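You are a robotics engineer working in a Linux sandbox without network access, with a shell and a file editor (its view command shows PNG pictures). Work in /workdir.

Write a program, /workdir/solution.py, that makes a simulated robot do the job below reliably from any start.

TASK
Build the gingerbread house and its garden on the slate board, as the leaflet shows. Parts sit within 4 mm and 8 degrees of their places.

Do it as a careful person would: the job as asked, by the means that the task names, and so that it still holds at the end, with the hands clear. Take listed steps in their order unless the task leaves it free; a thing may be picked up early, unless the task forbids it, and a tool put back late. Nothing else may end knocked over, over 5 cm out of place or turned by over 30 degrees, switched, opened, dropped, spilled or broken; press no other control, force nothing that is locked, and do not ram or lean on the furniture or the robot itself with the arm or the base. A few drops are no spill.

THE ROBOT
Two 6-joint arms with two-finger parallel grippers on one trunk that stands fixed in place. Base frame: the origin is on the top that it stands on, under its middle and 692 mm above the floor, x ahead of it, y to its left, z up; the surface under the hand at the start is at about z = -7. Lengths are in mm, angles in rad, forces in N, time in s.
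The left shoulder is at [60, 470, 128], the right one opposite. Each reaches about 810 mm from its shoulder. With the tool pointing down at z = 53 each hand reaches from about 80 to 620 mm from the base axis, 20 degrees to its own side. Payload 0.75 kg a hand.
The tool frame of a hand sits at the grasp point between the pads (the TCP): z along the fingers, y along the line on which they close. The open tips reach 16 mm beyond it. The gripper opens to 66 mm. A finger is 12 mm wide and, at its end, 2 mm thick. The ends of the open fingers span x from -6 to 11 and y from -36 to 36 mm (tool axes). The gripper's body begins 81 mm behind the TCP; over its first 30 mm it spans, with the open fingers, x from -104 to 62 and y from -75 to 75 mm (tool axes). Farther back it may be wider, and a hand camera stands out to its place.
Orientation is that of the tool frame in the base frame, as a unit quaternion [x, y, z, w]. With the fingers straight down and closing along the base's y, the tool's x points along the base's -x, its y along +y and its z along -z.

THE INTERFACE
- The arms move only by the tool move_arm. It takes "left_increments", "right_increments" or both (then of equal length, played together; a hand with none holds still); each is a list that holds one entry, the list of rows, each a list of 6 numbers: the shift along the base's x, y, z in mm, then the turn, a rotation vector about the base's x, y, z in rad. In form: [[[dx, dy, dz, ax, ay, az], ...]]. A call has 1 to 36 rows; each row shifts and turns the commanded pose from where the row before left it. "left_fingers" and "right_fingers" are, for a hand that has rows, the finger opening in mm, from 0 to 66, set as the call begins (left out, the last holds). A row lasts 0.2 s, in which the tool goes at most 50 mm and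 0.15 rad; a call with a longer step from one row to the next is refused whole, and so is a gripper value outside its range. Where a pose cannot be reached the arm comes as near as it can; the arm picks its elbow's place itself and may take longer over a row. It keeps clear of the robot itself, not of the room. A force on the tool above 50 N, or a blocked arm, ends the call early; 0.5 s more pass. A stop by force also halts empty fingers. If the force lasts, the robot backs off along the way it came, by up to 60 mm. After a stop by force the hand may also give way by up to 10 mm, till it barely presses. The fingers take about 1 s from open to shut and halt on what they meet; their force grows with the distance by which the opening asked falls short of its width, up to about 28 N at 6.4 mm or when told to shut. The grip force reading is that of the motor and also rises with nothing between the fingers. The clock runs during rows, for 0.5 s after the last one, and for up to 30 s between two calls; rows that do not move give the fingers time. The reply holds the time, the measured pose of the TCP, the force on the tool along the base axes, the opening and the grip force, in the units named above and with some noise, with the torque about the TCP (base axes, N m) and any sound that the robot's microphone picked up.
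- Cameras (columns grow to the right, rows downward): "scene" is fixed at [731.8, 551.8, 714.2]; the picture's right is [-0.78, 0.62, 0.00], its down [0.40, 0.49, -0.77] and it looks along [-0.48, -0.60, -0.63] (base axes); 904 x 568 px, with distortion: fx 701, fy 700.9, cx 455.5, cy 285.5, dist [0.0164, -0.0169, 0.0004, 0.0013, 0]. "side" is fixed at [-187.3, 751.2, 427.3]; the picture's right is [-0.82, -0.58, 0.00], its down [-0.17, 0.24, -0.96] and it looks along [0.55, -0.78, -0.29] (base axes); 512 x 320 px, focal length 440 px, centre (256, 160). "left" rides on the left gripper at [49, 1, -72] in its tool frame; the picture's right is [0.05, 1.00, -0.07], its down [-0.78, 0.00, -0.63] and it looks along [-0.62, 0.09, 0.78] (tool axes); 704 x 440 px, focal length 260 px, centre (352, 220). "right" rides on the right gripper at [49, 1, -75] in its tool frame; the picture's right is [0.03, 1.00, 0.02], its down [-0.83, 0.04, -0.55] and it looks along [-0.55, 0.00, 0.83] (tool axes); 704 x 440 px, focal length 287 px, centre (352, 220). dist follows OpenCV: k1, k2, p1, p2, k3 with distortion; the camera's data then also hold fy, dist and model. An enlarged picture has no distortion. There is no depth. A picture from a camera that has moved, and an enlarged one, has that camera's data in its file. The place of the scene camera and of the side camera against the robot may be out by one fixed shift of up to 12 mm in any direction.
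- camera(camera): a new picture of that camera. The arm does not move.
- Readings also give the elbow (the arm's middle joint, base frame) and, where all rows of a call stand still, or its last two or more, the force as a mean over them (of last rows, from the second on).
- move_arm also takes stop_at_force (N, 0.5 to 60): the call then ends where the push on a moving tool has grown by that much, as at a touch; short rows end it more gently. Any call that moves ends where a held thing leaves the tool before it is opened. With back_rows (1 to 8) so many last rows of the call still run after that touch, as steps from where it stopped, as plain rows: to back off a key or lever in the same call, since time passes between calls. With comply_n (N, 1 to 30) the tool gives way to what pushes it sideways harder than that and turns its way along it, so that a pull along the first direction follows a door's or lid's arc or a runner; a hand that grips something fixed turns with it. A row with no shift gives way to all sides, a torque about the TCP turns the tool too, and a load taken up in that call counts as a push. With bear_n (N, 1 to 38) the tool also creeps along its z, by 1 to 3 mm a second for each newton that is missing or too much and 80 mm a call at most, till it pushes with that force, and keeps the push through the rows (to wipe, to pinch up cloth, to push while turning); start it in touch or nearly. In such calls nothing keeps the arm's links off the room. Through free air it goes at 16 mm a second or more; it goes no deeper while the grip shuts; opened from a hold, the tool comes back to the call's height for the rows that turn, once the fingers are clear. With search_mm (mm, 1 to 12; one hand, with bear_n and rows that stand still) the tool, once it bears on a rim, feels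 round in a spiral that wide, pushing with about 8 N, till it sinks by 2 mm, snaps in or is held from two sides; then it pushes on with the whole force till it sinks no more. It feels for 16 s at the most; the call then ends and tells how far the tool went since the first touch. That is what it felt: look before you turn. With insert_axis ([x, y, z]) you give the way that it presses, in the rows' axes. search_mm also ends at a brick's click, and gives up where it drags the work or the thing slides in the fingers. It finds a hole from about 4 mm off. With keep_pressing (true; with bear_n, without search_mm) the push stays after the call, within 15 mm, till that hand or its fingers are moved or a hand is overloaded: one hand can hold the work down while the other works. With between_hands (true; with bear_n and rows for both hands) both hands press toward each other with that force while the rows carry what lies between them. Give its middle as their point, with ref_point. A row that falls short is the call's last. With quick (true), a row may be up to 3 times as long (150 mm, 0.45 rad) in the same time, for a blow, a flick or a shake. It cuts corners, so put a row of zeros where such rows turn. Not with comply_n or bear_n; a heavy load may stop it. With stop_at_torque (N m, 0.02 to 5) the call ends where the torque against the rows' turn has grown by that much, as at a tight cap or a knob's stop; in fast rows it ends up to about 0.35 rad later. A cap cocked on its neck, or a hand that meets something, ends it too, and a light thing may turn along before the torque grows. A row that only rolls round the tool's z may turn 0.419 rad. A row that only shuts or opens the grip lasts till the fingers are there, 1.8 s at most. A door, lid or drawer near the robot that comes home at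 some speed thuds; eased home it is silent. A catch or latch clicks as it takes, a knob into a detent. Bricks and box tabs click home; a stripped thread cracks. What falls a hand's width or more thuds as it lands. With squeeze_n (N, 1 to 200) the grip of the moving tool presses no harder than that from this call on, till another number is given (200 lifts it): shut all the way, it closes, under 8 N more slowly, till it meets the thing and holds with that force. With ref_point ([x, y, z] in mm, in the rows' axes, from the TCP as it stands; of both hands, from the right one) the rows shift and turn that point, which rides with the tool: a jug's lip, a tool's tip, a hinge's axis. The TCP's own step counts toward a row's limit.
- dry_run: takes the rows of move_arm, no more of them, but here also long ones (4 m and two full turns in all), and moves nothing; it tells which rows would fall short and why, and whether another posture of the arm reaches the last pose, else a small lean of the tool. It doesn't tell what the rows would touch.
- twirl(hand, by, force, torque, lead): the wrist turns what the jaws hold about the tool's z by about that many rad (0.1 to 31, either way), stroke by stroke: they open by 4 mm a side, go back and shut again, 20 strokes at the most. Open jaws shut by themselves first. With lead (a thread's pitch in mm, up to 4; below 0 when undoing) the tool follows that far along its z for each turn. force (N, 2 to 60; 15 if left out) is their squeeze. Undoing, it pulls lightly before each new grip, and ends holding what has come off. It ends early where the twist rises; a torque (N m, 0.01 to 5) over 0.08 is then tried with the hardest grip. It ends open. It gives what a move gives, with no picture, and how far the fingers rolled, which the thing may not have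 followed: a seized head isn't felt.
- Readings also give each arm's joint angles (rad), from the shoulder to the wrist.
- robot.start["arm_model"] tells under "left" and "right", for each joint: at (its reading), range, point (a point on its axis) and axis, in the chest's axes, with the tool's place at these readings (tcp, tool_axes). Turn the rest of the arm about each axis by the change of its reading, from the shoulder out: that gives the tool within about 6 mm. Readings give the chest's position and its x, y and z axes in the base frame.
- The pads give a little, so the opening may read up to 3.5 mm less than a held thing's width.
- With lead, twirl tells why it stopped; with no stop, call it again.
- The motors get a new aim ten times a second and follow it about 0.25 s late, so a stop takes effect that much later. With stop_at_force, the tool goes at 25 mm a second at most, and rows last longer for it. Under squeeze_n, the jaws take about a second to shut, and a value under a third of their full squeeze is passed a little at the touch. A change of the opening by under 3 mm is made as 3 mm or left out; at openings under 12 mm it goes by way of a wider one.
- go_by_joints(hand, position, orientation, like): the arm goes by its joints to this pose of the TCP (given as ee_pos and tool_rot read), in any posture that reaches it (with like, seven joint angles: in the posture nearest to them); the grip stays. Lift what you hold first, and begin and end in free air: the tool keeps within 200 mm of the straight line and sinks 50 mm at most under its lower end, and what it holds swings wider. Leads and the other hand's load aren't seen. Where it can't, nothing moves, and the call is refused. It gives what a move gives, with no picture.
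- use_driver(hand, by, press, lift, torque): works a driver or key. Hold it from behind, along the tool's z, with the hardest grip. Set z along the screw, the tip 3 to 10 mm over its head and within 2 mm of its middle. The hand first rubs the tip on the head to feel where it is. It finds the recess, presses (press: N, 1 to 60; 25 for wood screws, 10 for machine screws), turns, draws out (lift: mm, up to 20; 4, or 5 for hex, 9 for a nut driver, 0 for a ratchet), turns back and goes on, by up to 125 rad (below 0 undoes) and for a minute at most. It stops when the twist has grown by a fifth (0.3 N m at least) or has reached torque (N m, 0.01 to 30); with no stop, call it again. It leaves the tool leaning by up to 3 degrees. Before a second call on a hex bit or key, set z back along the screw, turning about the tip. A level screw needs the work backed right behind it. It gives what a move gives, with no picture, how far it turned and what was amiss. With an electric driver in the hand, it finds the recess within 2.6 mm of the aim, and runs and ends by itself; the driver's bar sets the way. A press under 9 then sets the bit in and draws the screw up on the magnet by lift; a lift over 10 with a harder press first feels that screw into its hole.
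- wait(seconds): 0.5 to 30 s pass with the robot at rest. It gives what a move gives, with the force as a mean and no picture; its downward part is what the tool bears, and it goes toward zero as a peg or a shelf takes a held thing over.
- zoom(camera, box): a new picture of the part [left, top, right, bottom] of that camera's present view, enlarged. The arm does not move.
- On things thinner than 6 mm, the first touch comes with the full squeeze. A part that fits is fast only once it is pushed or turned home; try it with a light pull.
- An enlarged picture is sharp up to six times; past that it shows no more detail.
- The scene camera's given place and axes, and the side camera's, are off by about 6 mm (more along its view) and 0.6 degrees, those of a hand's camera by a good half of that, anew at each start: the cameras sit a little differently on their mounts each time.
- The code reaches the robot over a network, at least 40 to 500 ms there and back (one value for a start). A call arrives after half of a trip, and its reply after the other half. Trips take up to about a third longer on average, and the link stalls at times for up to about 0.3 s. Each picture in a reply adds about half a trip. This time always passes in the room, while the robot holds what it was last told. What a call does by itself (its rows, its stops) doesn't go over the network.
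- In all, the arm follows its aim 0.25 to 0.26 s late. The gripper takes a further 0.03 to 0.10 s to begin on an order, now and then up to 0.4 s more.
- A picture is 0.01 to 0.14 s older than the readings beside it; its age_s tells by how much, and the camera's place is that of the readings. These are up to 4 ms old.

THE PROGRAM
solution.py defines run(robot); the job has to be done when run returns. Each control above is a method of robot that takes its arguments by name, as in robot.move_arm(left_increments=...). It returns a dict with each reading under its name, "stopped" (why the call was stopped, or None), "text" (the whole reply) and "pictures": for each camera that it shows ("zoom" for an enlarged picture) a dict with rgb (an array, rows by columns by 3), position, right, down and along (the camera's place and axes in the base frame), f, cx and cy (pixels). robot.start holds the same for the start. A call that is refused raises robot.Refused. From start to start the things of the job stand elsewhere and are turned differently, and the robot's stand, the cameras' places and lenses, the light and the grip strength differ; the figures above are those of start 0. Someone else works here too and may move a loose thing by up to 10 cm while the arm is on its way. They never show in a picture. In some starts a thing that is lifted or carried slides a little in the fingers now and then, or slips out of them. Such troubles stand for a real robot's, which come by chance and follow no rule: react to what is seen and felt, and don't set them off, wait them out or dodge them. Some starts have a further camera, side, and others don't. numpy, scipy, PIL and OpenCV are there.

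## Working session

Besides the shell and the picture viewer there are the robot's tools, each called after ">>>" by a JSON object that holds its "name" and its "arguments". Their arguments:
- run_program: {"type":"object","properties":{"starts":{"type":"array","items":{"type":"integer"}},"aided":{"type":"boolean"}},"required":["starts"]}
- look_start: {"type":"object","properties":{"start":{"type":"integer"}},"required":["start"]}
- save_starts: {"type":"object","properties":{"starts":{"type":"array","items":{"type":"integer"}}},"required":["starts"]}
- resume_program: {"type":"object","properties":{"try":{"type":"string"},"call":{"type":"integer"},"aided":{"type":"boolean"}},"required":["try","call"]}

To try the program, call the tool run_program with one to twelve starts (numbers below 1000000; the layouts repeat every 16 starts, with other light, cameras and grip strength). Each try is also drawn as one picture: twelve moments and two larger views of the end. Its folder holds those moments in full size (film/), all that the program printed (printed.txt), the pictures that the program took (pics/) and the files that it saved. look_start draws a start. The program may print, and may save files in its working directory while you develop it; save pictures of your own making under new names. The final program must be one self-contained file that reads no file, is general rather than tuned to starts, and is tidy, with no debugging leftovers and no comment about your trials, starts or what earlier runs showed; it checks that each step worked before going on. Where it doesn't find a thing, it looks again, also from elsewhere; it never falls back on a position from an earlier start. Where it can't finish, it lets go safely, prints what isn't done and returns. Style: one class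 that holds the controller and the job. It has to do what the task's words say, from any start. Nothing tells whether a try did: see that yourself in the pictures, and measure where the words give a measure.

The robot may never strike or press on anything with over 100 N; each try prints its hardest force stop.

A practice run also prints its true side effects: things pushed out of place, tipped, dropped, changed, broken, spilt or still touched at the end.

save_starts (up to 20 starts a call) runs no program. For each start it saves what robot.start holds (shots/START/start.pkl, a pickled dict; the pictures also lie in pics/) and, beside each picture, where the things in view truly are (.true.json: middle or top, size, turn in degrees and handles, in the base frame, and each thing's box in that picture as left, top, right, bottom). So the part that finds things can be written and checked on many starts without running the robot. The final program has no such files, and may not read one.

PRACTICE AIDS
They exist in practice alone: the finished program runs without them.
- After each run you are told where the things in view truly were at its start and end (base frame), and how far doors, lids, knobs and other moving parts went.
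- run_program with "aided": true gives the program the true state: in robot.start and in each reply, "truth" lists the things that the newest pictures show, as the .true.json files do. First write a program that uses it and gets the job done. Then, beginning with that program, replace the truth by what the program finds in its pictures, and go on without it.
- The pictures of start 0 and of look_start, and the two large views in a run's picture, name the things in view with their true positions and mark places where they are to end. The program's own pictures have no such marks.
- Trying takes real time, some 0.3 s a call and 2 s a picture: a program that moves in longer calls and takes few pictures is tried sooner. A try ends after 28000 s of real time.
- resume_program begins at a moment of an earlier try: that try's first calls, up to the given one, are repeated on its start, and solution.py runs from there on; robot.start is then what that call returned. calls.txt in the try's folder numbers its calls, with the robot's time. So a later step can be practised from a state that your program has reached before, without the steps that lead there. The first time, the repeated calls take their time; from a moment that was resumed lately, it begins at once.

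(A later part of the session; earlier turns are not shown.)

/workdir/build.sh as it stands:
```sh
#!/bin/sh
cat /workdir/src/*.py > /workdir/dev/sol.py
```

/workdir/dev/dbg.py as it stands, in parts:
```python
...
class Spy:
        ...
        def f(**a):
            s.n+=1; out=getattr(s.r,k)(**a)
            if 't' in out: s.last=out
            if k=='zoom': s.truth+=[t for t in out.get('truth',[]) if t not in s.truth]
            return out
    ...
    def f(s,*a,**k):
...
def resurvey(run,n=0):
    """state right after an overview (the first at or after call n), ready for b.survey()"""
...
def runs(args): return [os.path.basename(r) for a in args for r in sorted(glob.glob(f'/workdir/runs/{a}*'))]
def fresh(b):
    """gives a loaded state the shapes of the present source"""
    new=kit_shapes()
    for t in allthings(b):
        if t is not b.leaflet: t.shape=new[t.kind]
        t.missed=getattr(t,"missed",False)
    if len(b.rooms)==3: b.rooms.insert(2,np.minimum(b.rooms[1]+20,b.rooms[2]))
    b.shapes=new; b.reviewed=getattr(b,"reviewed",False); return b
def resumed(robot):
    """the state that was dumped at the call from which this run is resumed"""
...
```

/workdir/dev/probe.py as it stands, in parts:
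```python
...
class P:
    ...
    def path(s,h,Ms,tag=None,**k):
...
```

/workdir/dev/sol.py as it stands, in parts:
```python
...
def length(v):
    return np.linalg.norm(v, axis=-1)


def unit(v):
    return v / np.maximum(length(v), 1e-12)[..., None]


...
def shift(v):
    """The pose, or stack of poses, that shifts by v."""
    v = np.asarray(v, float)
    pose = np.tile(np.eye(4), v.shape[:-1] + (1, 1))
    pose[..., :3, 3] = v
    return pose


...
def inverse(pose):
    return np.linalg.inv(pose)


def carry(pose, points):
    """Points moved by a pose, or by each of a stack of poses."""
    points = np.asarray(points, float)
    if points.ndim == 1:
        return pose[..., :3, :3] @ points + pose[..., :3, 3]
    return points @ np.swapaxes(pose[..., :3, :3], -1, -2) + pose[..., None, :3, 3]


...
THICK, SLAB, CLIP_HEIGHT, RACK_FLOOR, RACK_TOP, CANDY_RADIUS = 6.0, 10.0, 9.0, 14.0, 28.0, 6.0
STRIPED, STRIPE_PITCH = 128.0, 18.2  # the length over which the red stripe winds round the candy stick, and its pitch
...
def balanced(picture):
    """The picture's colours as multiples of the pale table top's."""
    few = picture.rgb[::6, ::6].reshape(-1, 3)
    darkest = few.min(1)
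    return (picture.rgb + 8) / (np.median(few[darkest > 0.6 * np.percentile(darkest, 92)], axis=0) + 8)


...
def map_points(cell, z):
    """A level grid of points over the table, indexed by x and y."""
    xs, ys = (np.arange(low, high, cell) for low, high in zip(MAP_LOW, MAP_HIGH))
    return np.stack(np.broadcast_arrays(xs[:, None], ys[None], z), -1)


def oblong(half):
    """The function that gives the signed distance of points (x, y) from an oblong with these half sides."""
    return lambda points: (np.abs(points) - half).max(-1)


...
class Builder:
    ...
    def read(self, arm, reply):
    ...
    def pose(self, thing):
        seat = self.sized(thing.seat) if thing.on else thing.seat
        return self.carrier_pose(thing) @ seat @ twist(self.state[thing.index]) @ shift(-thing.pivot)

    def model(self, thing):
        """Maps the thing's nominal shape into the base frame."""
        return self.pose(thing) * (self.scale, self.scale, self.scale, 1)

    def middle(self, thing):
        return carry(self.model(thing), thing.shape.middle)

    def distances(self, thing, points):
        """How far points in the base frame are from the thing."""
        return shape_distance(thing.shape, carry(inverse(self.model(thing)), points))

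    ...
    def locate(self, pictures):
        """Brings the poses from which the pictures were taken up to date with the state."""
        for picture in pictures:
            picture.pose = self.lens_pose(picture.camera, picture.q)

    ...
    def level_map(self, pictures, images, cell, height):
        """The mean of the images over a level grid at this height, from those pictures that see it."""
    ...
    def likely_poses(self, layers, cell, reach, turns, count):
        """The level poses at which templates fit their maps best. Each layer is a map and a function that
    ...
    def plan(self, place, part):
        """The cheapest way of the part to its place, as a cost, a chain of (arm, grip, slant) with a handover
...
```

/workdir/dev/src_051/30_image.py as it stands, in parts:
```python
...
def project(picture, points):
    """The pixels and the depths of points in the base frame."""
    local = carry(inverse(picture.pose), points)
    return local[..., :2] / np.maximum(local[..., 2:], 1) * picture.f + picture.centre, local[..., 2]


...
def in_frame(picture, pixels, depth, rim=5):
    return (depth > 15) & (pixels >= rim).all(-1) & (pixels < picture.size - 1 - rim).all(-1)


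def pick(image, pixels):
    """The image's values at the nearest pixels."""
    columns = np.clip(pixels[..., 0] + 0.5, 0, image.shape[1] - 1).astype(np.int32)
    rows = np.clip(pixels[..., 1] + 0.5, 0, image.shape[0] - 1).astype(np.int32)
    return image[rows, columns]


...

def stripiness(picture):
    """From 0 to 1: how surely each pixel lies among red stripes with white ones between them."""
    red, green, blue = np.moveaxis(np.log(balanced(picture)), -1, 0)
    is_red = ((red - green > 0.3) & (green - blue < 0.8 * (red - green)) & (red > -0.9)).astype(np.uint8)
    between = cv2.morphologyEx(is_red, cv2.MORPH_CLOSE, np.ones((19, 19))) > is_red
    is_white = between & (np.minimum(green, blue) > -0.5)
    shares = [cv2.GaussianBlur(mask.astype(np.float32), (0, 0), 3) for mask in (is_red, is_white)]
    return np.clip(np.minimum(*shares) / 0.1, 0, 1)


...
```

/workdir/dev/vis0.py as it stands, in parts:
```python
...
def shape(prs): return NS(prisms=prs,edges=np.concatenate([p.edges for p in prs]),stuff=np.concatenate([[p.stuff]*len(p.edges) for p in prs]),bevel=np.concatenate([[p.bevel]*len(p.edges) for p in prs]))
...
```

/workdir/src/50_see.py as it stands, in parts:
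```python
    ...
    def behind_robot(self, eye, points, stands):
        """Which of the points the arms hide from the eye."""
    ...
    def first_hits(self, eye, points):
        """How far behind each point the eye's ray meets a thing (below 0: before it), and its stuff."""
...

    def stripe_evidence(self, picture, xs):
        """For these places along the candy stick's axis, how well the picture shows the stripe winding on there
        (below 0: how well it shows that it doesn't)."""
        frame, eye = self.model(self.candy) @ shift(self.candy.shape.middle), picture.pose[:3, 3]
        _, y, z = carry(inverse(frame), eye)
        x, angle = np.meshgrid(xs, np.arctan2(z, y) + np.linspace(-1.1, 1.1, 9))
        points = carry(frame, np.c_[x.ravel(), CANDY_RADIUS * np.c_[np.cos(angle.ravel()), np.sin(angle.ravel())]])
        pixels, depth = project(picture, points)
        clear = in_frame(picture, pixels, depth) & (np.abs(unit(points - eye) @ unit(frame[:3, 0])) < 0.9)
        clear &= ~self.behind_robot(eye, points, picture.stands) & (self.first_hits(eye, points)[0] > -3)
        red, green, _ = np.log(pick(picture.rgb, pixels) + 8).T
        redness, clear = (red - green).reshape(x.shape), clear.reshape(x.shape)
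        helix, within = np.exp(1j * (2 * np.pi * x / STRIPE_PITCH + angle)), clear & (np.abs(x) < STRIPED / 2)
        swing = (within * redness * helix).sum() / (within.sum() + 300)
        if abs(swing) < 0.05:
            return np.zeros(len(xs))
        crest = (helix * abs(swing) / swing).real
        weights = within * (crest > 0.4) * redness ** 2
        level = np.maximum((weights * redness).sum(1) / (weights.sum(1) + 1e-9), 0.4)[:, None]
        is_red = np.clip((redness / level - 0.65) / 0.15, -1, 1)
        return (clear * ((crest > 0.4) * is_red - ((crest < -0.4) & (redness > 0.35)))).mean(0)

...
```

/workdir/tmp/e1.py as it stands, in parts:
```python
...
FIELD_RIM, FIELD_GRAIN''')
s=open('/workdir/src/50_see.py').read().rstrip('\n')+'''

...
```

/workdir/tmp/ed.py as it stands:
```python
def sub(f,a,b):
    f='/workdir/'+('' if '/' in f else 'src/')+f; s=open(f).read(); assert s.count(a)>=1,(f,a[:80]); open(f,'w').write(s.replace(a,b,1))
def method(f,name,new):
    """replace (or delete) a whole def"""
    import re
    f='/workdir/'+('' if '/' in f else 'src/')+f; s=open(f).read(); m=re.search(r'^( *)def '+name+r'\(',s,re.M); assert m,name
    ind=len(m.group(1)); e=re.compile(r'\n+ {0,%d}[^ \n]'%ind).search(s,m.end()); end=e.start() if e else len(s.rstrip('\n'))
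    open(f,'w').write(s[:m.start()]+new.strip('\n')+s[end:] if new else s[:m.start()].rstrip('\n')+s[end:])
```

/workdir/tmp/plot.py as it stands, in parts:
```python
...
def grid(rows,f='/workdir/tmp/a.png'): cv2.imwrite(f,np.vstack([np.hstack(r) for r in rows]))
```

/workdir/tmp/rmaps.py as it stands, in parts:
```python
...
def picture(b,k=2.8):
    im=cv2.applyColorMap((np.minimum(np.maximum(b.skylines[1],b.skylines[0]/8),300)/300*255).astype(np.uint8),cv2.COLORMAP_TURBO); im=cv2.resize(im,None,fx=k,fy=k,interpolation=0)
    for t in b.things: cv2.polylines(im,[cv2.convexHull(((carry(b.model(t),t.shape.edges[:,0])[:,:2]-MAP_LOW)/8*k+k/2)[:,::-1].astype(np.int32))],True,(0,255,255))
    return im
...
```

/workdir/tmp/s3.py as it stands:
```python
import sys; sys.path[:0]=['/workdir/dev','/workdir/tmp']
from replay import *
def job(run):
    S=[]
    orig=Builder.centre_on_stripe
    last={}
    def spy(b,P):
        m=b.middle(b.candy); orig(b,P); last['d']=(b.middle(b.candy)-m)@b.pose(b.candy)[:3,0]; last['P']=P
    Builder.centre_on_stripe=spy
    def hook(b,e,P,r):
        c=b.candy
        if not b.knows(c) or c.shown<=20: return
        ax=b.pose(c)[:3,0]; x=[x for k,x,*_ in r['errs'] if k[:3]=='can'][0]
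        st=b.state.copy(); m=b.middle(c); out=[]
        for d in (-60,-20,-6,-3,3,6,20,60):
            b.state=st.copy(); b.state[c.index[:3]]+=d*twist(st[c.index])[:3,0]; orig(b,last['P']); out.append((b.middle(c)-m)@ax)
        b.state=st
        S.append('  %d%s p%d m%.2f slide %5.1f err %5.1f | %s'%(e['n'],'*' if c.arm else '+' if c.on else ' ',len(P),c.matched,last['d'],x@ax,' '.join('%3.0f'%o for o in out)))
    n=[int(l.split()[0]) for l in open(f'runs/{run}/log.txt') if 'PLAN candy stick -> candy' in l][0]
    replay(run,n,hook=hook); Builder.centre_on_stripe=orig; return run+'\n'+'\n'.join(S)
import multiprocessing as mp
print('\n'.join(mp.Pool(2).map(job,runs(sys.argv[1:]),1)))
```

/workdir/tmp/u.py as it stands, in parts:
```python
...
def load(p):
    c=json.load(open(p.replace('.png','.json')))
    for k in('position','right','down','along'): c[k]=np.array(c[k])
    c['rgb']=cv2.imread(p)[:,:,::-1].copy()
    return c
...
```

View /workdir/tmp/m.png

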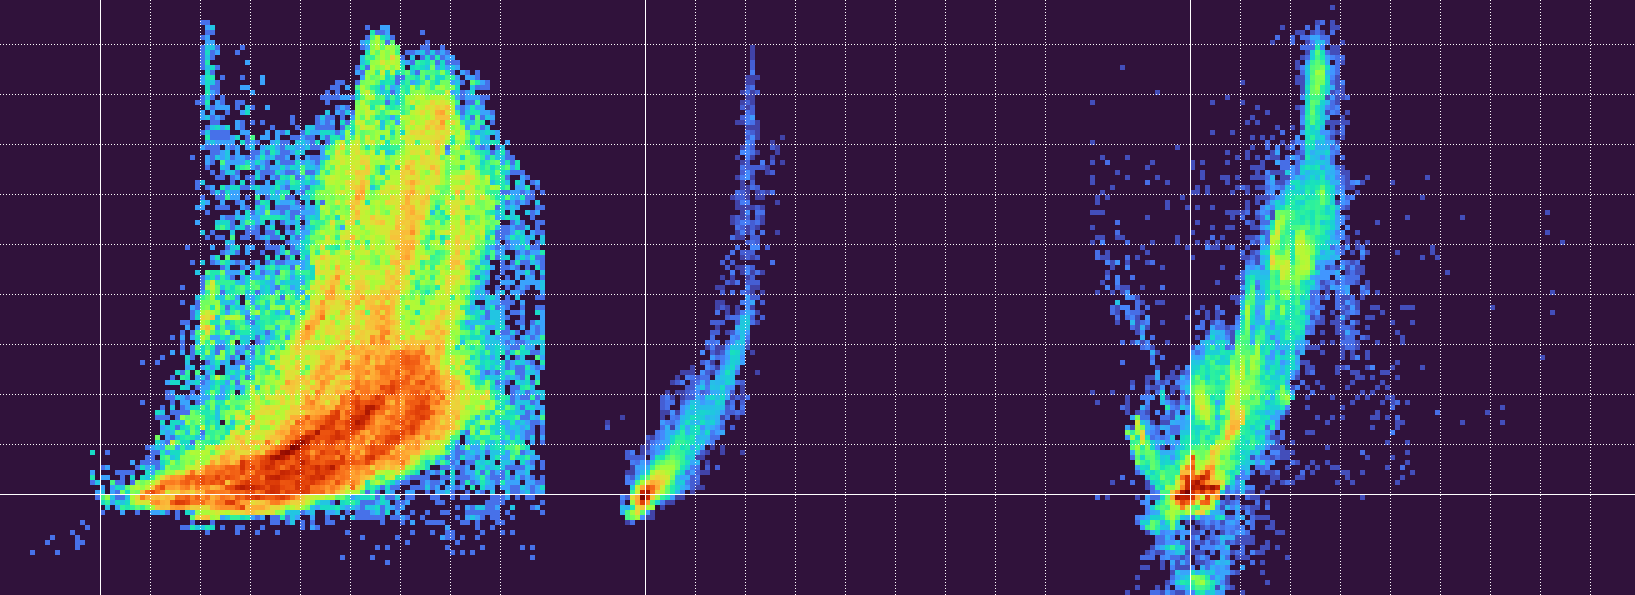

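```bash
cd /workdir/tmp; cat > e2.py <<'E'
from ed import *
sub('30_image.py','''def stripiness(picture):''','''def redness(colours):
    """How much redder these colours are than white, grey or brown ones."""
    return np.log(colours) @ (1, -1.4, 0.4)


def stripiness(picture):''')
method('50_see.py','stripe_evidence','''
    def stripe_evidence(self, picture, xs):
        """For these places along the candy stick's axis, how surely the picture shows the stripe winding on there
        (below 0: how surely it doesn't)."""
        frame, eye = self.model(self.candy) @ shift(self.candy.shape.middle), picture.pose[:3, 3]
        _, y, z = carry(inverse(frame), eye)
        x, angle = (grid.ravel() for grid in np.meshgrid(xs, np.arctan2(z, y) + np.linspace(-1.1, 1.1, 9)))
        points = carry(frame, np.c_[x, CANDY_RADIUS * np.cos(angle), CANDY_RADIUS * np.sin(angle)])
        pixels, depth = project(picture, points)
        clear = in_frame(picture, pixels, depth) & (np.abs(unit(points - eye) @ unit(frame[:3, 0])) < 0.9)
        clear &= ~self.behind_robot(eye, points, picture.stands) & (self.first_hits(eye, points)[0] > -3)
        red, helix = redness(pick(picture.rgb, pixels) + 8), np.exp(1j * (2 * np.pi * x / STRIPE_PITCH + angle))
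        within = clear & (np.abs(x) < STRIPED / 2)
        if within.sum() < 200:
            return np.zeros(len(xs))
        red = np.clip((red - np.percentile(red[within], 25) - 0.17) / 0.12, -0.5, 1)
        swing = (red * helix)[within].mean()
        crest = np.cos(np.angle(helix) - np.angle(swing))
        evidence = clear * ((crest > 0.4) * red - (crest < -0.4) * np.maximum(red, 0))
        return evidence.reshape(-1, len(xs)).mean(0) * (abs(swing) > 0.1)
''')
open('/workdir/src/50_see.py','a').write('\n')
E
python3 e2.py; cd ..; ./build.sh; tail -c 30 src/50_see.py | od -c | tail -3; python3 tmp/s3.py 052 | awk '/^05/{print; next} {split($0,a,"|"); n=split(a[2],v," "); m=0; for(i=1;i<=n;i++) if (v[i]*v[i]>m) m=v[i]*v[i]; if (m>4 || $5*$5>1.3 || ($2!="p1" && $7*$7>1.5)) print}'
```

```text
0000000   s   t   (   s   e   l   f   .   s   t   a   t   e   [   i   n
0000020   d   e   x   ]   )   [   :   3   ,       0   ]  \n  \n
0000036
052_start216
  652  p1 m0.65 slide   5.6 err  -1.0 |   0   0   0   0   0   0   0   0
  656  p1 m0.61 slide   1.5 err   0.3 |  -0  -0  -0  -0  -0  -0   0  -0
  687+ p3 m0.75 slide  -3.6 err   0.0 |   0   0   0   0   0   0   0   0
052_start220
  673  p1 m0.93 slide  -1.9 err  -3.6 |  -0  -0  -0  -0  -0  -0  -0  -0
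052_start221
  762  p1 m0.97 slide   1.5 err  -1.2 |   0   0   0   0  -0  -0   0   1
052_start222
  675  p1 m0.98 slide   1.5 err   4.2 |  -0  -0  -0   0  -0  -0  -0  -0
052_start223
052_start224
  653  p1 m0.98 slide  -1.9 err   0.1 |   0   0   0  -0   0   0   0   0
052_start225
  681  p1 m0.92 slide  -1.6 err   4.7 |  -0  -0  -0  -0  -0  -0  -0   0
  684  p1 m0.96 slide  48.0 err  -3.6 |  -0   0   0   0   3   6   5   5
  700* p1 m0.60 slide   2.6 err   3.9 |  -0  -0  -0   0  -0  -0   0  60
  704* p1 m0.90 slide   0.0 err   3.8 |  -2  -2  -2  -1   3   4   4   4
  707* p1 m0.80 slide   0.0 err   3.9 |  -0  -6  -6  -3  -0  -0   0   0
  713* p1 m0.78 slide   0.0 err   2.9 |  -3  -3  -3  -3   3   2   2   2
  715* p1 m0.77 slide   0.0 err   2.9 |  -2  -2  -2  -2   3   3   3   3
  726* p1 m0.78 slide   0.0 err   2.8 |  -0  -0  -6  -3  -0  -0  -0   0
  749* p4 m0.88 slide   0.0 err  -1.1 |  -4  -3  -3  -3   1   2   2   2
  756* p4 m0.90 slide   0.0 err  -0.4 |  -3  -3  -3  -3   1   2   2   2
  763+ p4 m0.67 slide  55.3 err   0.1 |  -1  -0  -3  -0  -0  -0  -0  -1
  769+ p4 m0.93 slide  -0.5 err   0.6 |  -1  -1  -1  -3  -1  -0  -0  -1
052_start226
  684  p1 m0.96 slide   1.5 err   6.0 |  -0   0  -0  -0   0  -0  -0  -0
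  687  p1 m0.98 slide   1.5 err   7.3 |  -0   0  -0  -0   0  -0  -0  -0
  734+ p4 m0.93 slide  -1.5 err  -0.2 |   0   0  -0  -0   0   0  -0   0
052_start227
  662  p1 m0.62 slide  -2.0 err  -6.0 |   0   0  -0  -0   0   0  -0   0
  665  p1 m0.94 slide   1.5 err  -4.7 |  -0  -0  -0  -0   0  -0  -0  -1
  686* p4 m0.61 slide  -1.5 err   0.7 |   0   0  -0  -0   0   0  -0   0
052_start232
```

```bash
cd /workdir; ls runs/050_start193 | head; sed -n '/def level_map/,/def find_board/p' src/60_find.py | head -70; cat > tmp/s6.py <<'E'
import sys; sys.path[:0]=['/workdir/dev','/workdir/tmp']
from replay import *
import sol
old=sol.stripiness
def make(th):
    def new(picture):
        colours=balanced(picture)
        is_red=((redness(colours)>th)&(colours[...,0]>0.4)).astype(np.uint8)
        between=cv2.morphologyEx(is_red,cv2.MORPH_CLOSE,np.ones((19,19)))>is_red
        is_white=between&(colours.min(-1)>0.6)
        shares=[cv2.GaussianBlur(m.astype(np.float32),(0,0),3) for m in(is_red,is_white)]
        return np.clip(np.minimum(*shares)/0.1,0,1)
    return new
def job(run):
    b0,P=resurvey(run); b=fresh(load(sorted(glob.glob(f'runs/{run}/st_*plan.gz')+glob.glob(f'runs/{run}/st_*surveyed.gz'))[0]))
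    for p in P:
        p.camera=b.cameras[p.camera.name]; p.stands=[(a,q,g) for a,(_,q,g) in zip(b.arms,p.stands)]
    b.locate(P); m=b.middle(b.candy); s=run
    for f in(old,make(.2),make(.28)):
        images=[f(p) for p in P]; M=b.level_map(P,images,4,m[2]-b.table); sec=oblong(np.array([62,5])*b.scale)
        fit,pose=list(b.likely_poses([(M,sec)],4,88,np.arange(36)*np.pi/36,1))[0]
        M2=M*(b.distances(b.candy,map_points(4,m[2]).reshape(-1,3)).reshape(M.shape)>20)
        f2,_=list(b.likely_poses([(M2,sec)],4,88,np.arange(36)*np.pi/36,1))[0]
        s+=' | %.2f off %.0f false %.2f'%(fit,length(pose[:2,3]-m[:2]),f2)
    return s
import multiprocessing as mp
print('\n'.join(mp.Pool(2).map(job,runs(sys.argv[1:]),1)))
E
python3 tmp/s6.py 052 050
```

```text
calls.txt
events.pkl
film
film.png
log.txt
pics
printed.txt
rooms42.npy
solution.py
st_0027_overview.gz
    def level_map(self, pictures, images, cell, height):
        """The mean of the images over a level grid at this height, from those pictures that see it."""
        points, total, count = map_points(cell, self.table + height), 0.1, 0.4
        for picture, image in zip(pictures, images):
            pixels, depth = project(picture, points)
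            seen = in_frame(picture, pixels, depth, 1) & pick(self.unhidden(picture), pixels / 8)
            total, count = total + seen * pick(image, pixels), count + seen
        return (total / count).astype(np.float32)

    def likely_poses(self, layers, cell, reach, turns, count):
        """The level poses at which templates fit their maps best. Each layer is a map and a function that
        gives the signed distance of points (x, y) from the thing's section at that height."""
        span = np.arange(-(reach // cell), reach // cell + 1) * cell
        grid = np.stack(np.meshgrid(span, span, indexing="ij"), -1)
        scores = []
        for yaw in turns:
            score = 0
            for image, section in layers:
                distance = section(grid @ turn(2, yaw)[:2, :2])
                inside, around = distance <= 0, (distance > 3) & (distance < 18)
                kernel = inside / max(inside.sum(), 1) - 0.6 * around / around.sum()
                score = score + cv2.filter2D(image, -1, kernel.astype(np.float32), borderType=cv2.BORDER_CONSTANT)
            scores.append(score / len(layers))
        scores = np.array(scores)
        peaks = np.argwhere((scores == ndimage.maximum_filter(scores, (5, 9, 9), mode="wrap")) & (scores > 0.25))
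        peaks = peaks[np.argsort(-scores[tuple(peaks.T)])[:count]]
        return [(scores[k, i, j], shift((*(MAP_LOW + (i * cell, j * cell)), self.table)) @ turn(2, turns[k]))
                for k, i, j in peaks]

    def find_rack(self, rack, pictures):
        """Finds a rack as a brown oblong of its size; whatever stands in it moves with it."""
        section = oblong(rack.shape.high[:2] * self.scale)
        images = [cv2.morphologyEx(brownness(picture, 0.3), cv2.MORPH_CLOSE, np.ones((7, 7))) for picture in pictures]
        layers = [(self.level_map(pictures, images, 5, height * self.scale) ** 2, section) for height in (3, RACK_TOP)]
        before = self.pose(rack) if self.riders(rack) else None
        others = [self.middle(other) for other in self.racks if other is not rack and self.knows(other)]
        results = []
        for fit, pose in self.likely_poses(layers, 5, 175, np.arange(36) * np.pi / 36, 8):
            if any(length(pose[:3, 3] - other) < 110 for other in others) or len(results) == 3:
                continue
            if before is not None and pose[:3, 0] @ before[:3, 0] < 0:
                pose = pose @ turn(2, np.pi)
            self.put(rack, pose, ON_TABLE)
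            motion, score = self.search([rack] + self.riders(rack), self.best_views(pictures, rack, 5), pose,
                                        (16, 16, 0, 0, 0, 0.1), 800)
            results.append((score + fit, score, motion @ pose))
        _, score, pose = max(results, key=lambda result: result[0], default=(0, 0, before))
        if pose is not None:
            self.put(rack, pose, ON_TABLE)
        return score > 0.2

    def knows(self, thing):
        return among(thing, self.things)

    def best_views(self, pictures, thing, count):
        """Those of the pictures that show the most of the thing."""
        points = carry(self.model(thing), self.random.uniform(thing.shape.low, thing.shape.high, (60, 3)))

        def worth(picture):
            pixels, depth = project(picture, points)
            seen = in_frame(picture, pixels, depth) & pick(self.unhidden(picture), pixels / 8)
            return (seen * np.minimum(picture.f / np.maximum(depth, 50), 1.5)).mean()
        return [picture for picture in sorted(pictures, key=worth, reverse=True)[:count] if worth(picture) > 0.1]

    def read_rack(self, rack, parts, pictures):
        """Works out which of the parts stands in which slot of the rack, and where along it. Gives the
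        lead of that reading over the next best one."""
        slots = [self.pose(rack) @ self.sized(shift((0, y, RACK_FLOOR))) for y in rack.shape.slots]
        kinds = sorted({part.kind for part in parts})
        standing_in = {}multiprocessing.pool.RemoteTraceback: 
"""
Traceback (most recent call last):
  File "/workdir/tmp/s6.py", line 23, in job
    f2,_=list(b.likely_poses([(M2,sec)],4,88,np.arange(36)*np.pi/36,1))[0]
         ~~~~~~~~~~~~~~~~~~~~~~~~~~~~~~~~~~~~~~~~~~~~~~~~~~~~~~~~~~~~~~^^^
IndexError: list index out of range
"""

The above exception was the direct cause of the following exception:

Traceback (most recent call last):
  File "/workdir/tmp/s6.py", line 27, in <module>
    print('\n'.join(mp.Pool(2).map(job,runs(sys.argv[1:]),1)))
                    ~~~~~~~~~~~~~~^^^^^^^^^^^^^^^^^^^^^^^^^^
IndexError: list index out of range
```

```bash
cd /workdir; sed -i 's/fit,pose=list(\(b.likely_poses(.*,1)\))\[0\]/fit,pose=(\1+[(0,np.eye(4))])[0]/; s/f2,_=list(\(b.likely_poses(.*,1)\))\[0\]/f2,_=(\1+[(0,0)])[0]/' tmp/s6.py; python3 tmp/s6.py 052 050
```

```text
052_start216 | 0.70 off 13 false 0.00 | 0.80 off 9 false 0.00 | 0.65 off 13 false 0.00
052_start220 | 0.81 off 2 false 0.00 | 0.81 off 2 false 0.00 | 0.82 off 2 false 0.00
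052_start221 | 0.74 off 3 false 0.00 | 0.82 off 3 false 0.00 | 0.75 off 3 false 0.00
052_start222 | 0.81 off 6 false 0.00 | 0.82 off 2 false 0.00 | 0.82 off 2 false 0.00
052_start223 | 0.81 off 1 false 0.00 | 0.81 off 1 false 0.00 | 0.81 off 1 false 0.00
052_start224 | 0.81 off 3 false 0.00 | 0.81 off 3 false 0.00 | 0.81 off 3 false 0.00
052_start225 | 0.76 off 6 false 0.00 | 0.77 off 6 false 0.28 | 0.77 off 6 false 0.00
052_start226 | 0.73 off 4 false 0.00 | 0.79 off 4 false 0.00 | 0.75 off 4 false 0.00
052_start227 | 0.84 off 2 false 0.00 | 0.84 off 2 false 0.00 | 0.84 off 2 false 0.00
052_start232 | 0.84 off 2 false 0.26 | 0.84 off 2 false 0.33 | 0.84 off 2 false 0.33
050_start193 | 0.78 off 1 false 0.00 | 0.77 off 5 false 0.29 | 0.78 off 1 false 0.00
050_start195 | 0.79 off 2 false 0.00 | 0.80 off 3 false 0.00 | 0.80 off 2 false 0.00
050_start196 | 0.83 off 3 false 0.36 | 0.83 off 3 false 0.37 | 0.83 off 3 false 0.39
050_start198 | 0.78 off 0 false 0.00 | 0.78 off 0 false 0.00 | 0.78 off 4 false 0.00
050_start204 | 0.82 off 4 false 0.00 | 0.80 off 4 false 0.26 | 0.82 off 4 false 0.00
050_start206 | 0.80 off 4 false 0.00 | 0.79 off 4 false 0.00 | 0.80 off 4 false 0.00
050_start207 | 0.79 off 1 false 0.00 | 0.82 off 1 false 0.37 | 0.81 off 1 false 0.00
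050_start209 | 0.80 off 1 false 0.00 | 0.77 off 1 false 0.36 | 0.79 off 1 false 0.26
```

```bash
cd /workdir/tmp; cat > e3.py <<'E'
from ed import *
method('30_image.py','stripiness','''
def stripiness(picture):
    """From 0 to 1: how surely each pixel lies among red stripes with white ones between them."""
    colours = balanced(picture)
    is_red = ((redness(colours) > 0.22) & (colours[..., 0] > 0.4)).astype(np.uint8)
    between = cv2.morphologyEx(is_red, cv2.MORPH_CLOSE, np.ones((19, 19))) > is_red
    is_white = between & (colours.min(-1) > 0.6)
    shares = [cv2.GaussianBlur(mask.astype(np.float32), (0, 0), 3) for mask in (is_red, is_white)]
    return np.clip(np.minimum(*shares) / 0.1, 0, 1)
''')
E
python3 e3.py; cd ..; ./build.sh; cat > dev/probe_review.py <<'E'
import sys; sys.path.insert(0,'/workdir/dev')
import dbg
def again(robot):
    b=dbg.resumed(robot); b.reviewed=False; return b
def run(robot): dbg.run(robot,cls=again)
E
cp dev/probe_review.py solution.py; tail -3 runs/052_start225/calls.txt; cat src/80_plan.py | sed -n 1,150p
```

```text
779 1104.6 s zoom
780 1109.8 s move_arm
781 1117.3 s move_arm

    # ---------------------------------------------------------------------------------------- planning

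    def face_grips(self, shape):
        """The tool's pose in a part's frame, the cost, the width held and the opening, for grips on its faces."""
        width = 2 * shape.high[1]
        for (x, z), lean in itertools.product(np.multiply(shape.holds, self.scale), np.radians(range(-90, 91, 10))):
            pose = shift((x, 0, z)) @ turn(1, np.pi + lean) @ shift(-PAD)
            outline = carry(inverse(pose), shape.edges[:, 0] * self.scale) - PAD
            depth = -outline[np.abs(outline[:, 0]) < 9, 2].min()
            if depth < STANDOFF - 16 and outline[:, 2].min() > -62:
                yield pose, abs(x) / 70 + 0.5 * lean ** 2 + np.exp(-depth / 12), width, width + OPENING - THICK

    def edge_grips(self, shape):
        """The same for grips of the fingertips on its edges."""
        ways = itertools.product(shape.pinches, np.radians(range(-60, 61, 20)), (0, np.pi), (0, 4))
        for (x, z, slant, width), lean, roll, depth in ways:
            pose = self.sized(shift((x, 0, z))) @ turn(0, -np.pi / 2) @ turn(2, np.radians(slant) + roll)
            pose, opening = pose @ turn(1, lean) @ shift(depth * Z - TIP), min(width * self.scale + 7, WIDE)
            fingers = finger_balls(opening)
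            if (shape_distance(shape, carry(pose, fingers[:, :3]) / self.scale) > fingers[:, 3]).all():
                lever = length(shape.middle - (x, 0, z))
                yield pose, 3 + lever / 70 + 0.5 * lean ** 2 - depth / 8, width * self.scale, opening

    def grips(self, shape):
        """The table of the ways to hold a part. The second half are the first ones turned about its upright axis."""
        if not hasattr(shape, "grips"):
            rows = [(*row, False) for row in self.face_grips(shape)] + [(*row, True) for row in self.edge_grips(shape)]
            rows += [(turn(2, np.pi) @ pose, *rest) for pose, *rest in rows]
            poses, costs, widths, openings, edgewise = map(np.array, zip(*rows))
            fingers = np.array([np.r_[finger_balls(opening), finger_balls(width)[:18]]
                                for opening, width in zip(openings, widths)])
            hands = np.array([np.r_[LINK_BALLS[FIRST_HAND:, 1:], balls] for balls in fingers])
            shape.grips = Record(poses=poses, costs=costs, widths=widths, openings=openings, edgewise=edgewise,
                                 fingers=fingers, balls=hands[..., :3], radii=hands[0, :, 3])
            shape.grips.apart = self.hands_apart(shape.grips, carry(poses, shape.grips.balls))
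        return shape.grips

    def hands_apart(self, grips, givers):
        """How far hands, given by their balls' centres in a part's frame, are from one that takes the part over
        with each of its grips. It is taken over by its faces only."""
        apart, takers = np.zeros((len(givers), len(grips.poses))), carry(grips.poses, grips.balls)
        for grip in np.flatnonzero(~grips.edgewise):
            gaps = (cdist(givers.reshape(-1, 3), takers[grip]) - grips.radii).min(1)
            apart[:, grip] = (gaps.reshape(len(givers), -1) - grips.radii).min(1)
        return apart

    def strain(self, arm, tools, hand, spared=(), least=1.0, allowed=True):
        """The cost of going through tool poses, given by stage and by candidate: infinite where one is out of
        reach or leaves less than the least clearance, and raised where it comes near to that."""
        q = self.joints_for(arm, tools)
        room, costs = joint_room(q).min(0), np.full(tools.shape[1], np.inf)
        fit = allowed & (room > 0) & (np.ptp(q, axis=0).max(-1) < 1.5)
        if fit.any():
            hand = hand[fit] if hand.ndim == 3 else hand
            free = np.min([self.clearance(arm, stage[fit], hand, spared, alone=True) for stage in q], 0)
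            costs[fit] = np.where(free > least, 2 * np.exp((least - free) / (3 + least)), np.inf)
        return costs + 1.5 * np.exp(-np.abs(room) / 0.1) + np.exp((0.36 - q[..., 2].min(0)) / 0.2)

    def hold_on(self, part):
        """The pose, in a held part's frame, of the tool that holds it; and the grip that comes nearest to that."""
        held = inverse(self.pose(part)) @ self.tool(part.arm)
        return held, length(step_between(self.grips(part.shape).poses, held) * (1, 1, 1, 60, 60, 60)).argmin()

    def apart_from_holder(self, part):
        """For each grip, how far a hand that takes the part over with it is from the one that holds it."""
        grips, (held, grip) = self.grips(part.shape), self.hold_on(part)
        return self.hands_apart(grips, carry(held, grips.balls[[grip]]))[0]

    def slanted(self, part, grip, slant):
        """The tool's pose, or poses, for a grip that is taken at a slant. The closing fingers then tip a biscuit
        up, or swing the candy stick round."""
        hinge = shift(carry(grip, PAD)) @ turn(1, -np.pi / 2) if part is self.candy else grip @ shift(PAD)
        return self.pose(part) @ hinge @ turn(0, slant) @ inverse(hinge) @ grip

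    def opening(self, grips, grip, slant):
        """The fingers open wider round a part that they meet at a slant."""
        return grips.openings[grip] + 3 * grips.widths[grip] * abs(slant)

    def pick_costs(self, arm, part):
        """For each slant and each grip, the cost of taking the part so. A part in a hand has only the grip that
        it is in; only one that lies loose is taken by its edges, or at a slant."""
        grips = self.grips(part.shape)
        costs = np.full((len(SLANTS), len(grips.poses)), np.inf)
        if part.arm is arm:
            costs[0, self.hold_on(part)[1]] = 0
        for row, slant in enumerate(() if part.arm else SLANTS[:1] if part.on else SLANTS):
            tools, top = self.slanted(part, grips.poses, slant), self.lift_height(part, slant)
            stages = [tools @ shift(-back * Z) for back in (1.5 * (part is self.candy), 18, STANDOFF)]
            stages = np.array(stages + [shift(up * Z) @ tools for up in (top / 2, top)])
            allowed = ~grips.edgewise & (tools[:, 2, 2] < -0.3) if slant else ~grips.edgewise | (not part.on)
            costs[row] = self.strain(arm, stages, grips.fingers, [part], allowed=allowed)
            if slant:
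                costs[row] += self.strain(arm, stages[:3], finger_balls(self.opening(grips, 0, slant)),
                                          allowed=np.isfinite(costs[row]))
                costs[row] += 3 + abs(slant) + (self.swing_costs(grips.poses, slant) if part is self.candy else 0)
        return costs

    def swing_costs(self, grips, slant):
        """For each grip taken at this slant, the cost of what the candy stick meets as it swings round. It may
        brush the board, a rack or the robot's stand, but nothing that it could sweep away."""
        rim, firm = self.candy.shape.rim[:, :3] * self.scale, [self.board] + self.racks
        swept = np.array([carry(self.slanted(self.candy, grips, share * slant) @ inverse(grips), rim)
                          for share in np.linspace(0, 1, 4)])

        def meets(gaps, things):
            gaps = np.min([gaps] + [self.distances(thing, swept) for thing in things], 0)
            return gaps.min((0, 2)) < min(gaps[0].min(), CANDY_RADIUS) - 3

        stand, mapped = self.room_at(swept, self.rooms[-1]), self.room_at(swept)
        light = [thing for thing in self.things if not among(thing, firm + [self.candy])]
        return np.where(meets(np.where(mapped < stand, mapped, np.inf), light), np.inf, 2 * meets(stand, firm))

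    def lift_height(self, part, slant):
        """How far a part is lifted to be clear of its slots, and of the ground when it is tipped up."""
        scooped = 0 if part is self.candy else 120 * abs(slant)
        return max(part.place.gates if part.place else (), default=12) * self.scale + 24 + scooped

    def least_room(self, place):
        """The clearance that the fingers need at a place: more where two parts interlock, with some play."""
        return 3.0 if len(place.gates) > 1 else 1.0

    def site(self, place):
        return self.pose(place.on) @ self.sized(place.pose) if place.on else place.pose

    def retreat(self, tool, back, place):
        """The tool's pose, or poses, drawn back so far from a part that was let go at this place. A roof panel
        rests on the lower finger, which therefore leaves up the slope so as not to drag it aside."""
        if place and place.kind == "roof panel":
            uphill = np.cross(self.site(place)[:3, 0], tool[..., :3, 1])
            return shift(back * uphill * np.sign(uphill[..., 2:])) @ tool
        return tool @ shift(-back * Z)

    def place_costs(self, arm, place, part):
        """For each grip, the cost of setting the part down with it, and where against the place it is let go."""
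        grips = self.grips(part.shape)
        poses = grips.poses.copy()
        if part.arm:
            held, grip = self.hold_on(part)
            poses[[grip, grip - len(poses) // 2]] = held, turn(2, np.pi) @ held
        costs, ends = np.full(len(poses), np.inf), np.tile(np.eye(4), (len(poses), 1, 1))
        fingers = np.concatenate([finger_balls(grips.widths[0] + more) for more in (5, 0)])
        for rank, end in enumerate(RELEASES.get(place.kind, [np.eye(4)])):
            tools = self.site(place) @ end @ poses
            top = max(place.gates, default=0) * self.scale + 28 - end[2, 3]
            stages = [self.retreat(tools, back, place) for back in (0, 18, STANDOFF)]
            stages += [shift(up * Z) @ tools for up in (top / 2, top)]
            cost = self.strain(arm, np.array(stages), fingers, [part], self.least_room(place), ~grips.edgewise)
            cost += 0.25 * rank
            ends[cost < costs], costs = end, np.minimum(cost, costs)
```

>>> {"name": "resume_program", "arguments": {"try": "052_start225", "call": 781, "aided": true}}

```text
start 225: the program ran to its end; ended at 1217 s after 75 calls; force stops 0; side effects: none; picture: runs/053_start225/film.png
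truly, at the start (base frame, mm): slate board middle [323.0, 74.0, 3.0], turned -96.0 degrees; gingerbread side wall middle [269.0, 426.0, 49.0], turned 109.0 degrees; gingerbread side wall middle [312.0, 440.0, 49.0], turned 109.0 degrees; gingerbread gable middle [439.0, 483.0, 78.0], turned 109.0 degrees; gingerbread gable middle [482.0, 497.0, 78.0], turned 109.0 degrees; gingerbread lower tree half middle [304.0, -214.0, 51.0], turned 94.0 degrees; gingerbread lower tree half middle [387.0, -208.0, 51.0], turned -86.0 degrees; gingerbread upper tree half middle [346.0, -211.0, 51.0], turned -86.0 degrees; gingerbread upper tree half middle [429.0, -205.0, 51.0], turned 94.0 degrees; gingerbread fence middle [179.0, -223.0, 28.0], turned 94.0 degrees; gingerbread fence middle [221.0, -220.0, 28.0], turned 94.0 degrees; gingerbread toadstool middle [262.0, -217.0, 32.0], turned 94.0 degrees; gingerbread roof panel middle [354.0, 454.0, 53.0], turned 109.0 degrees; gingerbread roof panel middle [397.0, 468.0, 53.0], turned 109.0 degrees; candy stick middle [358.0, -346.0, -1.0], turned 20.0 degrees; narrow biscuit rack middle [304.0, -214.0, 7.0], turned -86.0 degrees
truly, at the end (base frame, mm): slate board middle [323.0, 74.0, 3.0], turned -96.0 degrees; gingerbread side wall middle [369.0, 120.0, 45.0], turned -6.0 degrees; gingerbread side wall middle [359.0, 20.0, 45.0], turned -6.0 degrees; gingerbread gable middle [309.0, 75.0, 74.0], turned 84.0 degrees; gingerbread gable middle [417.0, 65.0, 74.0], turned -95.0 degrees; gingerbread lower tree half middle [257.0, -34.0, 47.0], turned 84.0 degrees; gingerbread lower tree half middle [280.0, 194.0, 47.0], turned -95.0 degrees; gingerbread upper tree half middle [280.0, 193.0, 47.0], turned -5.0 degrees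; gingerbread upper tree half middle [257.0, -35.0, 47.0], turned -6.0 degrees; gingerbread fence middle [218.0, 157.0, 24.0], turned 84.0 degrees; gingerbread fence middle [204.0, 16.0, 24.0], turned 84.0 degrees; gingerbread toadstool middle [262.0, 125.0, 28.0], turned 83.0 degrees; gingerbread roof panel middle [361.0, 35.0, 113.0], turned 175.0 degrees; gingerbread roof panel middle [368.0, 106.0, 113.0], turned 175.0 degrees; candy stick middle [363.0, 71.0, 151.0], turned -5.0 degrees; stick rest middle [340.0, -295.0, 5.0], turned -84.0 degrees
75 All parts are in their places.
real 78 cpu 15 open 0
```

```bash
cd /workdir; grep -E "PLAN|DONE|INSPECT|TOLD" runs/053_start225/log.txt | cut -c1-150; ./build.sh; cp dev/sol.py solution.py; cp dev/sol.py dev/sol_054.py; rm -rf dev/src_054; cp -r src dev/src_054; awk 'length>120' solution.py; python3 -c "import ast;ast.parse(open('solution.py').read())"; diff dev/sol_051.py solution.py
```

```text
  10  1130    5 INSPECT candy stick candy stick 14.04
  20  1141    6 INSPECTED True [52.3  0.8  0.6 -0.5  0.2  1.1] True
  20  1141    7 PLAN candy stick -> candy 3.5 room 0 l30,10/-30 end 6 0
  62  1192   11 DONE candy stick [-0.8 -0.1  0.5  0.3 -0.   0.6] misfit 0.25
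  75  1217   15 TOLD All parts are in their places.
234a235
> STRIPED, STRIPE_PITCH = 128.0, 18.2  # the length over which the red stripe winds round the candy stick, and its pitch
532a534,538
> def redness(colours):
>     """How much redder these colours are than white, grey or brown ones."""
>     return np.log(colours) @ (1, -1.4, 0.4)
> 
> 
535,536c541,542
<     red, green, blue = np.moveaxis(np.log(balanced(picture)), -1, 0)
<     is_red = ((red - green > 0.3) & (green - blue < 0.8 * (red - green)) & (red > -0.9)).astype(np.uint8)
---
>     colours = balanced(picture)
>     is_red = ((redness(colours) > 0.22) & (colours[..., 0] > 0.4)).astype(np.uint8)
538c544
<     is_white = between & (np.minimum(green, blue) > -0.5)
---
>     is_white = between & (colours.min(-1) > 0.6)
1035a1042,1071
>     def stripe_evidence(self, picture, xs):
>         """For these places along the candy stick's axis, how surely the picture shows the stripe winding on there
>         (below 0: how surely it doesn't)."""
>         frame, eye = self.model(self.candy) @ shift(self.candy.shape.middle), picture.pose[:3, 3]
>         _, y, z = carry(inverse(frame), eye)
>         x, angle = (grid.ravel() for grid in np.meshgrid(xs, np.arctan2(z, y) + np.linspace(-1.1, 1.1, 9)))
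>         points = carry(frame, np.c_[x, CANDY_RADIUS * np.cos(angle), CANDY_RADIUS * np.sin(angle)])
>         pixels, depth = project(picture, points)
>         clear = in_frame(picture, pixels, depth) & (np.abs(unit(points - eye) @ unit(frame[:3, 0])) < 0.9)
>         clear &= ~self.behind_robot(eye, points, picture.stands) & (self.first_hits(eye, points)[0] > -3)
>         red, helix = redness(pick(picture.rgb, pixels) + 8), np.exp(1j * (2 * np.pi * x / STRIPE_PITCH + angle))
>         within = clear & (np.abs(x) < STRIPED / 2)
>         if within.sum() < 200:
>             return np.zeros(len(xs))
>         red = np.clip((red - np.percentile(red[within], 25) - 0.17) / 0.12, -0.5, 1)
>         swing = (red * helix)[within].mean()
>         crest = np.cos(np.angle(helix) - np.angle(swing))
>         evidence = clear * ((crest > 0.4) * red - (crest < -0.4) * np.maximum(red, 0))
>         return evidence.reshape(-1, len(xs)).mean(0) * (abs(swing) > 0.1)
> 
>     def centre_on_stripe(self, pictures):
>         """The candy stick's outline hardly tells where it lies lengthwise, so it is slid onto its stripe."""
>         xs = np.arange(-170, 170.1, 0.5)
>         evidence = sum(self.stripe_evidence(picture, xs) for picture in pictures)
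>         scores = np.convolve(evidence, np.abs(xs) < STRIPED / 2, "same")
>         slide = xs[(scores - 0.2 * np.sqrt(np.abs(xs))).argmax()]
>         if scores.max() > 10:
>             index = self.candy.index
>             self.state[index[:3]] += slide * self.scale * twist(self.state[index])[:3, 0]
> 
1960a1997,1998
>         if self.candy.shown:
>             self.centre_on_stripe([picture for picture in pictures if picture.camera.arm or picture.matched > 0.55])
```

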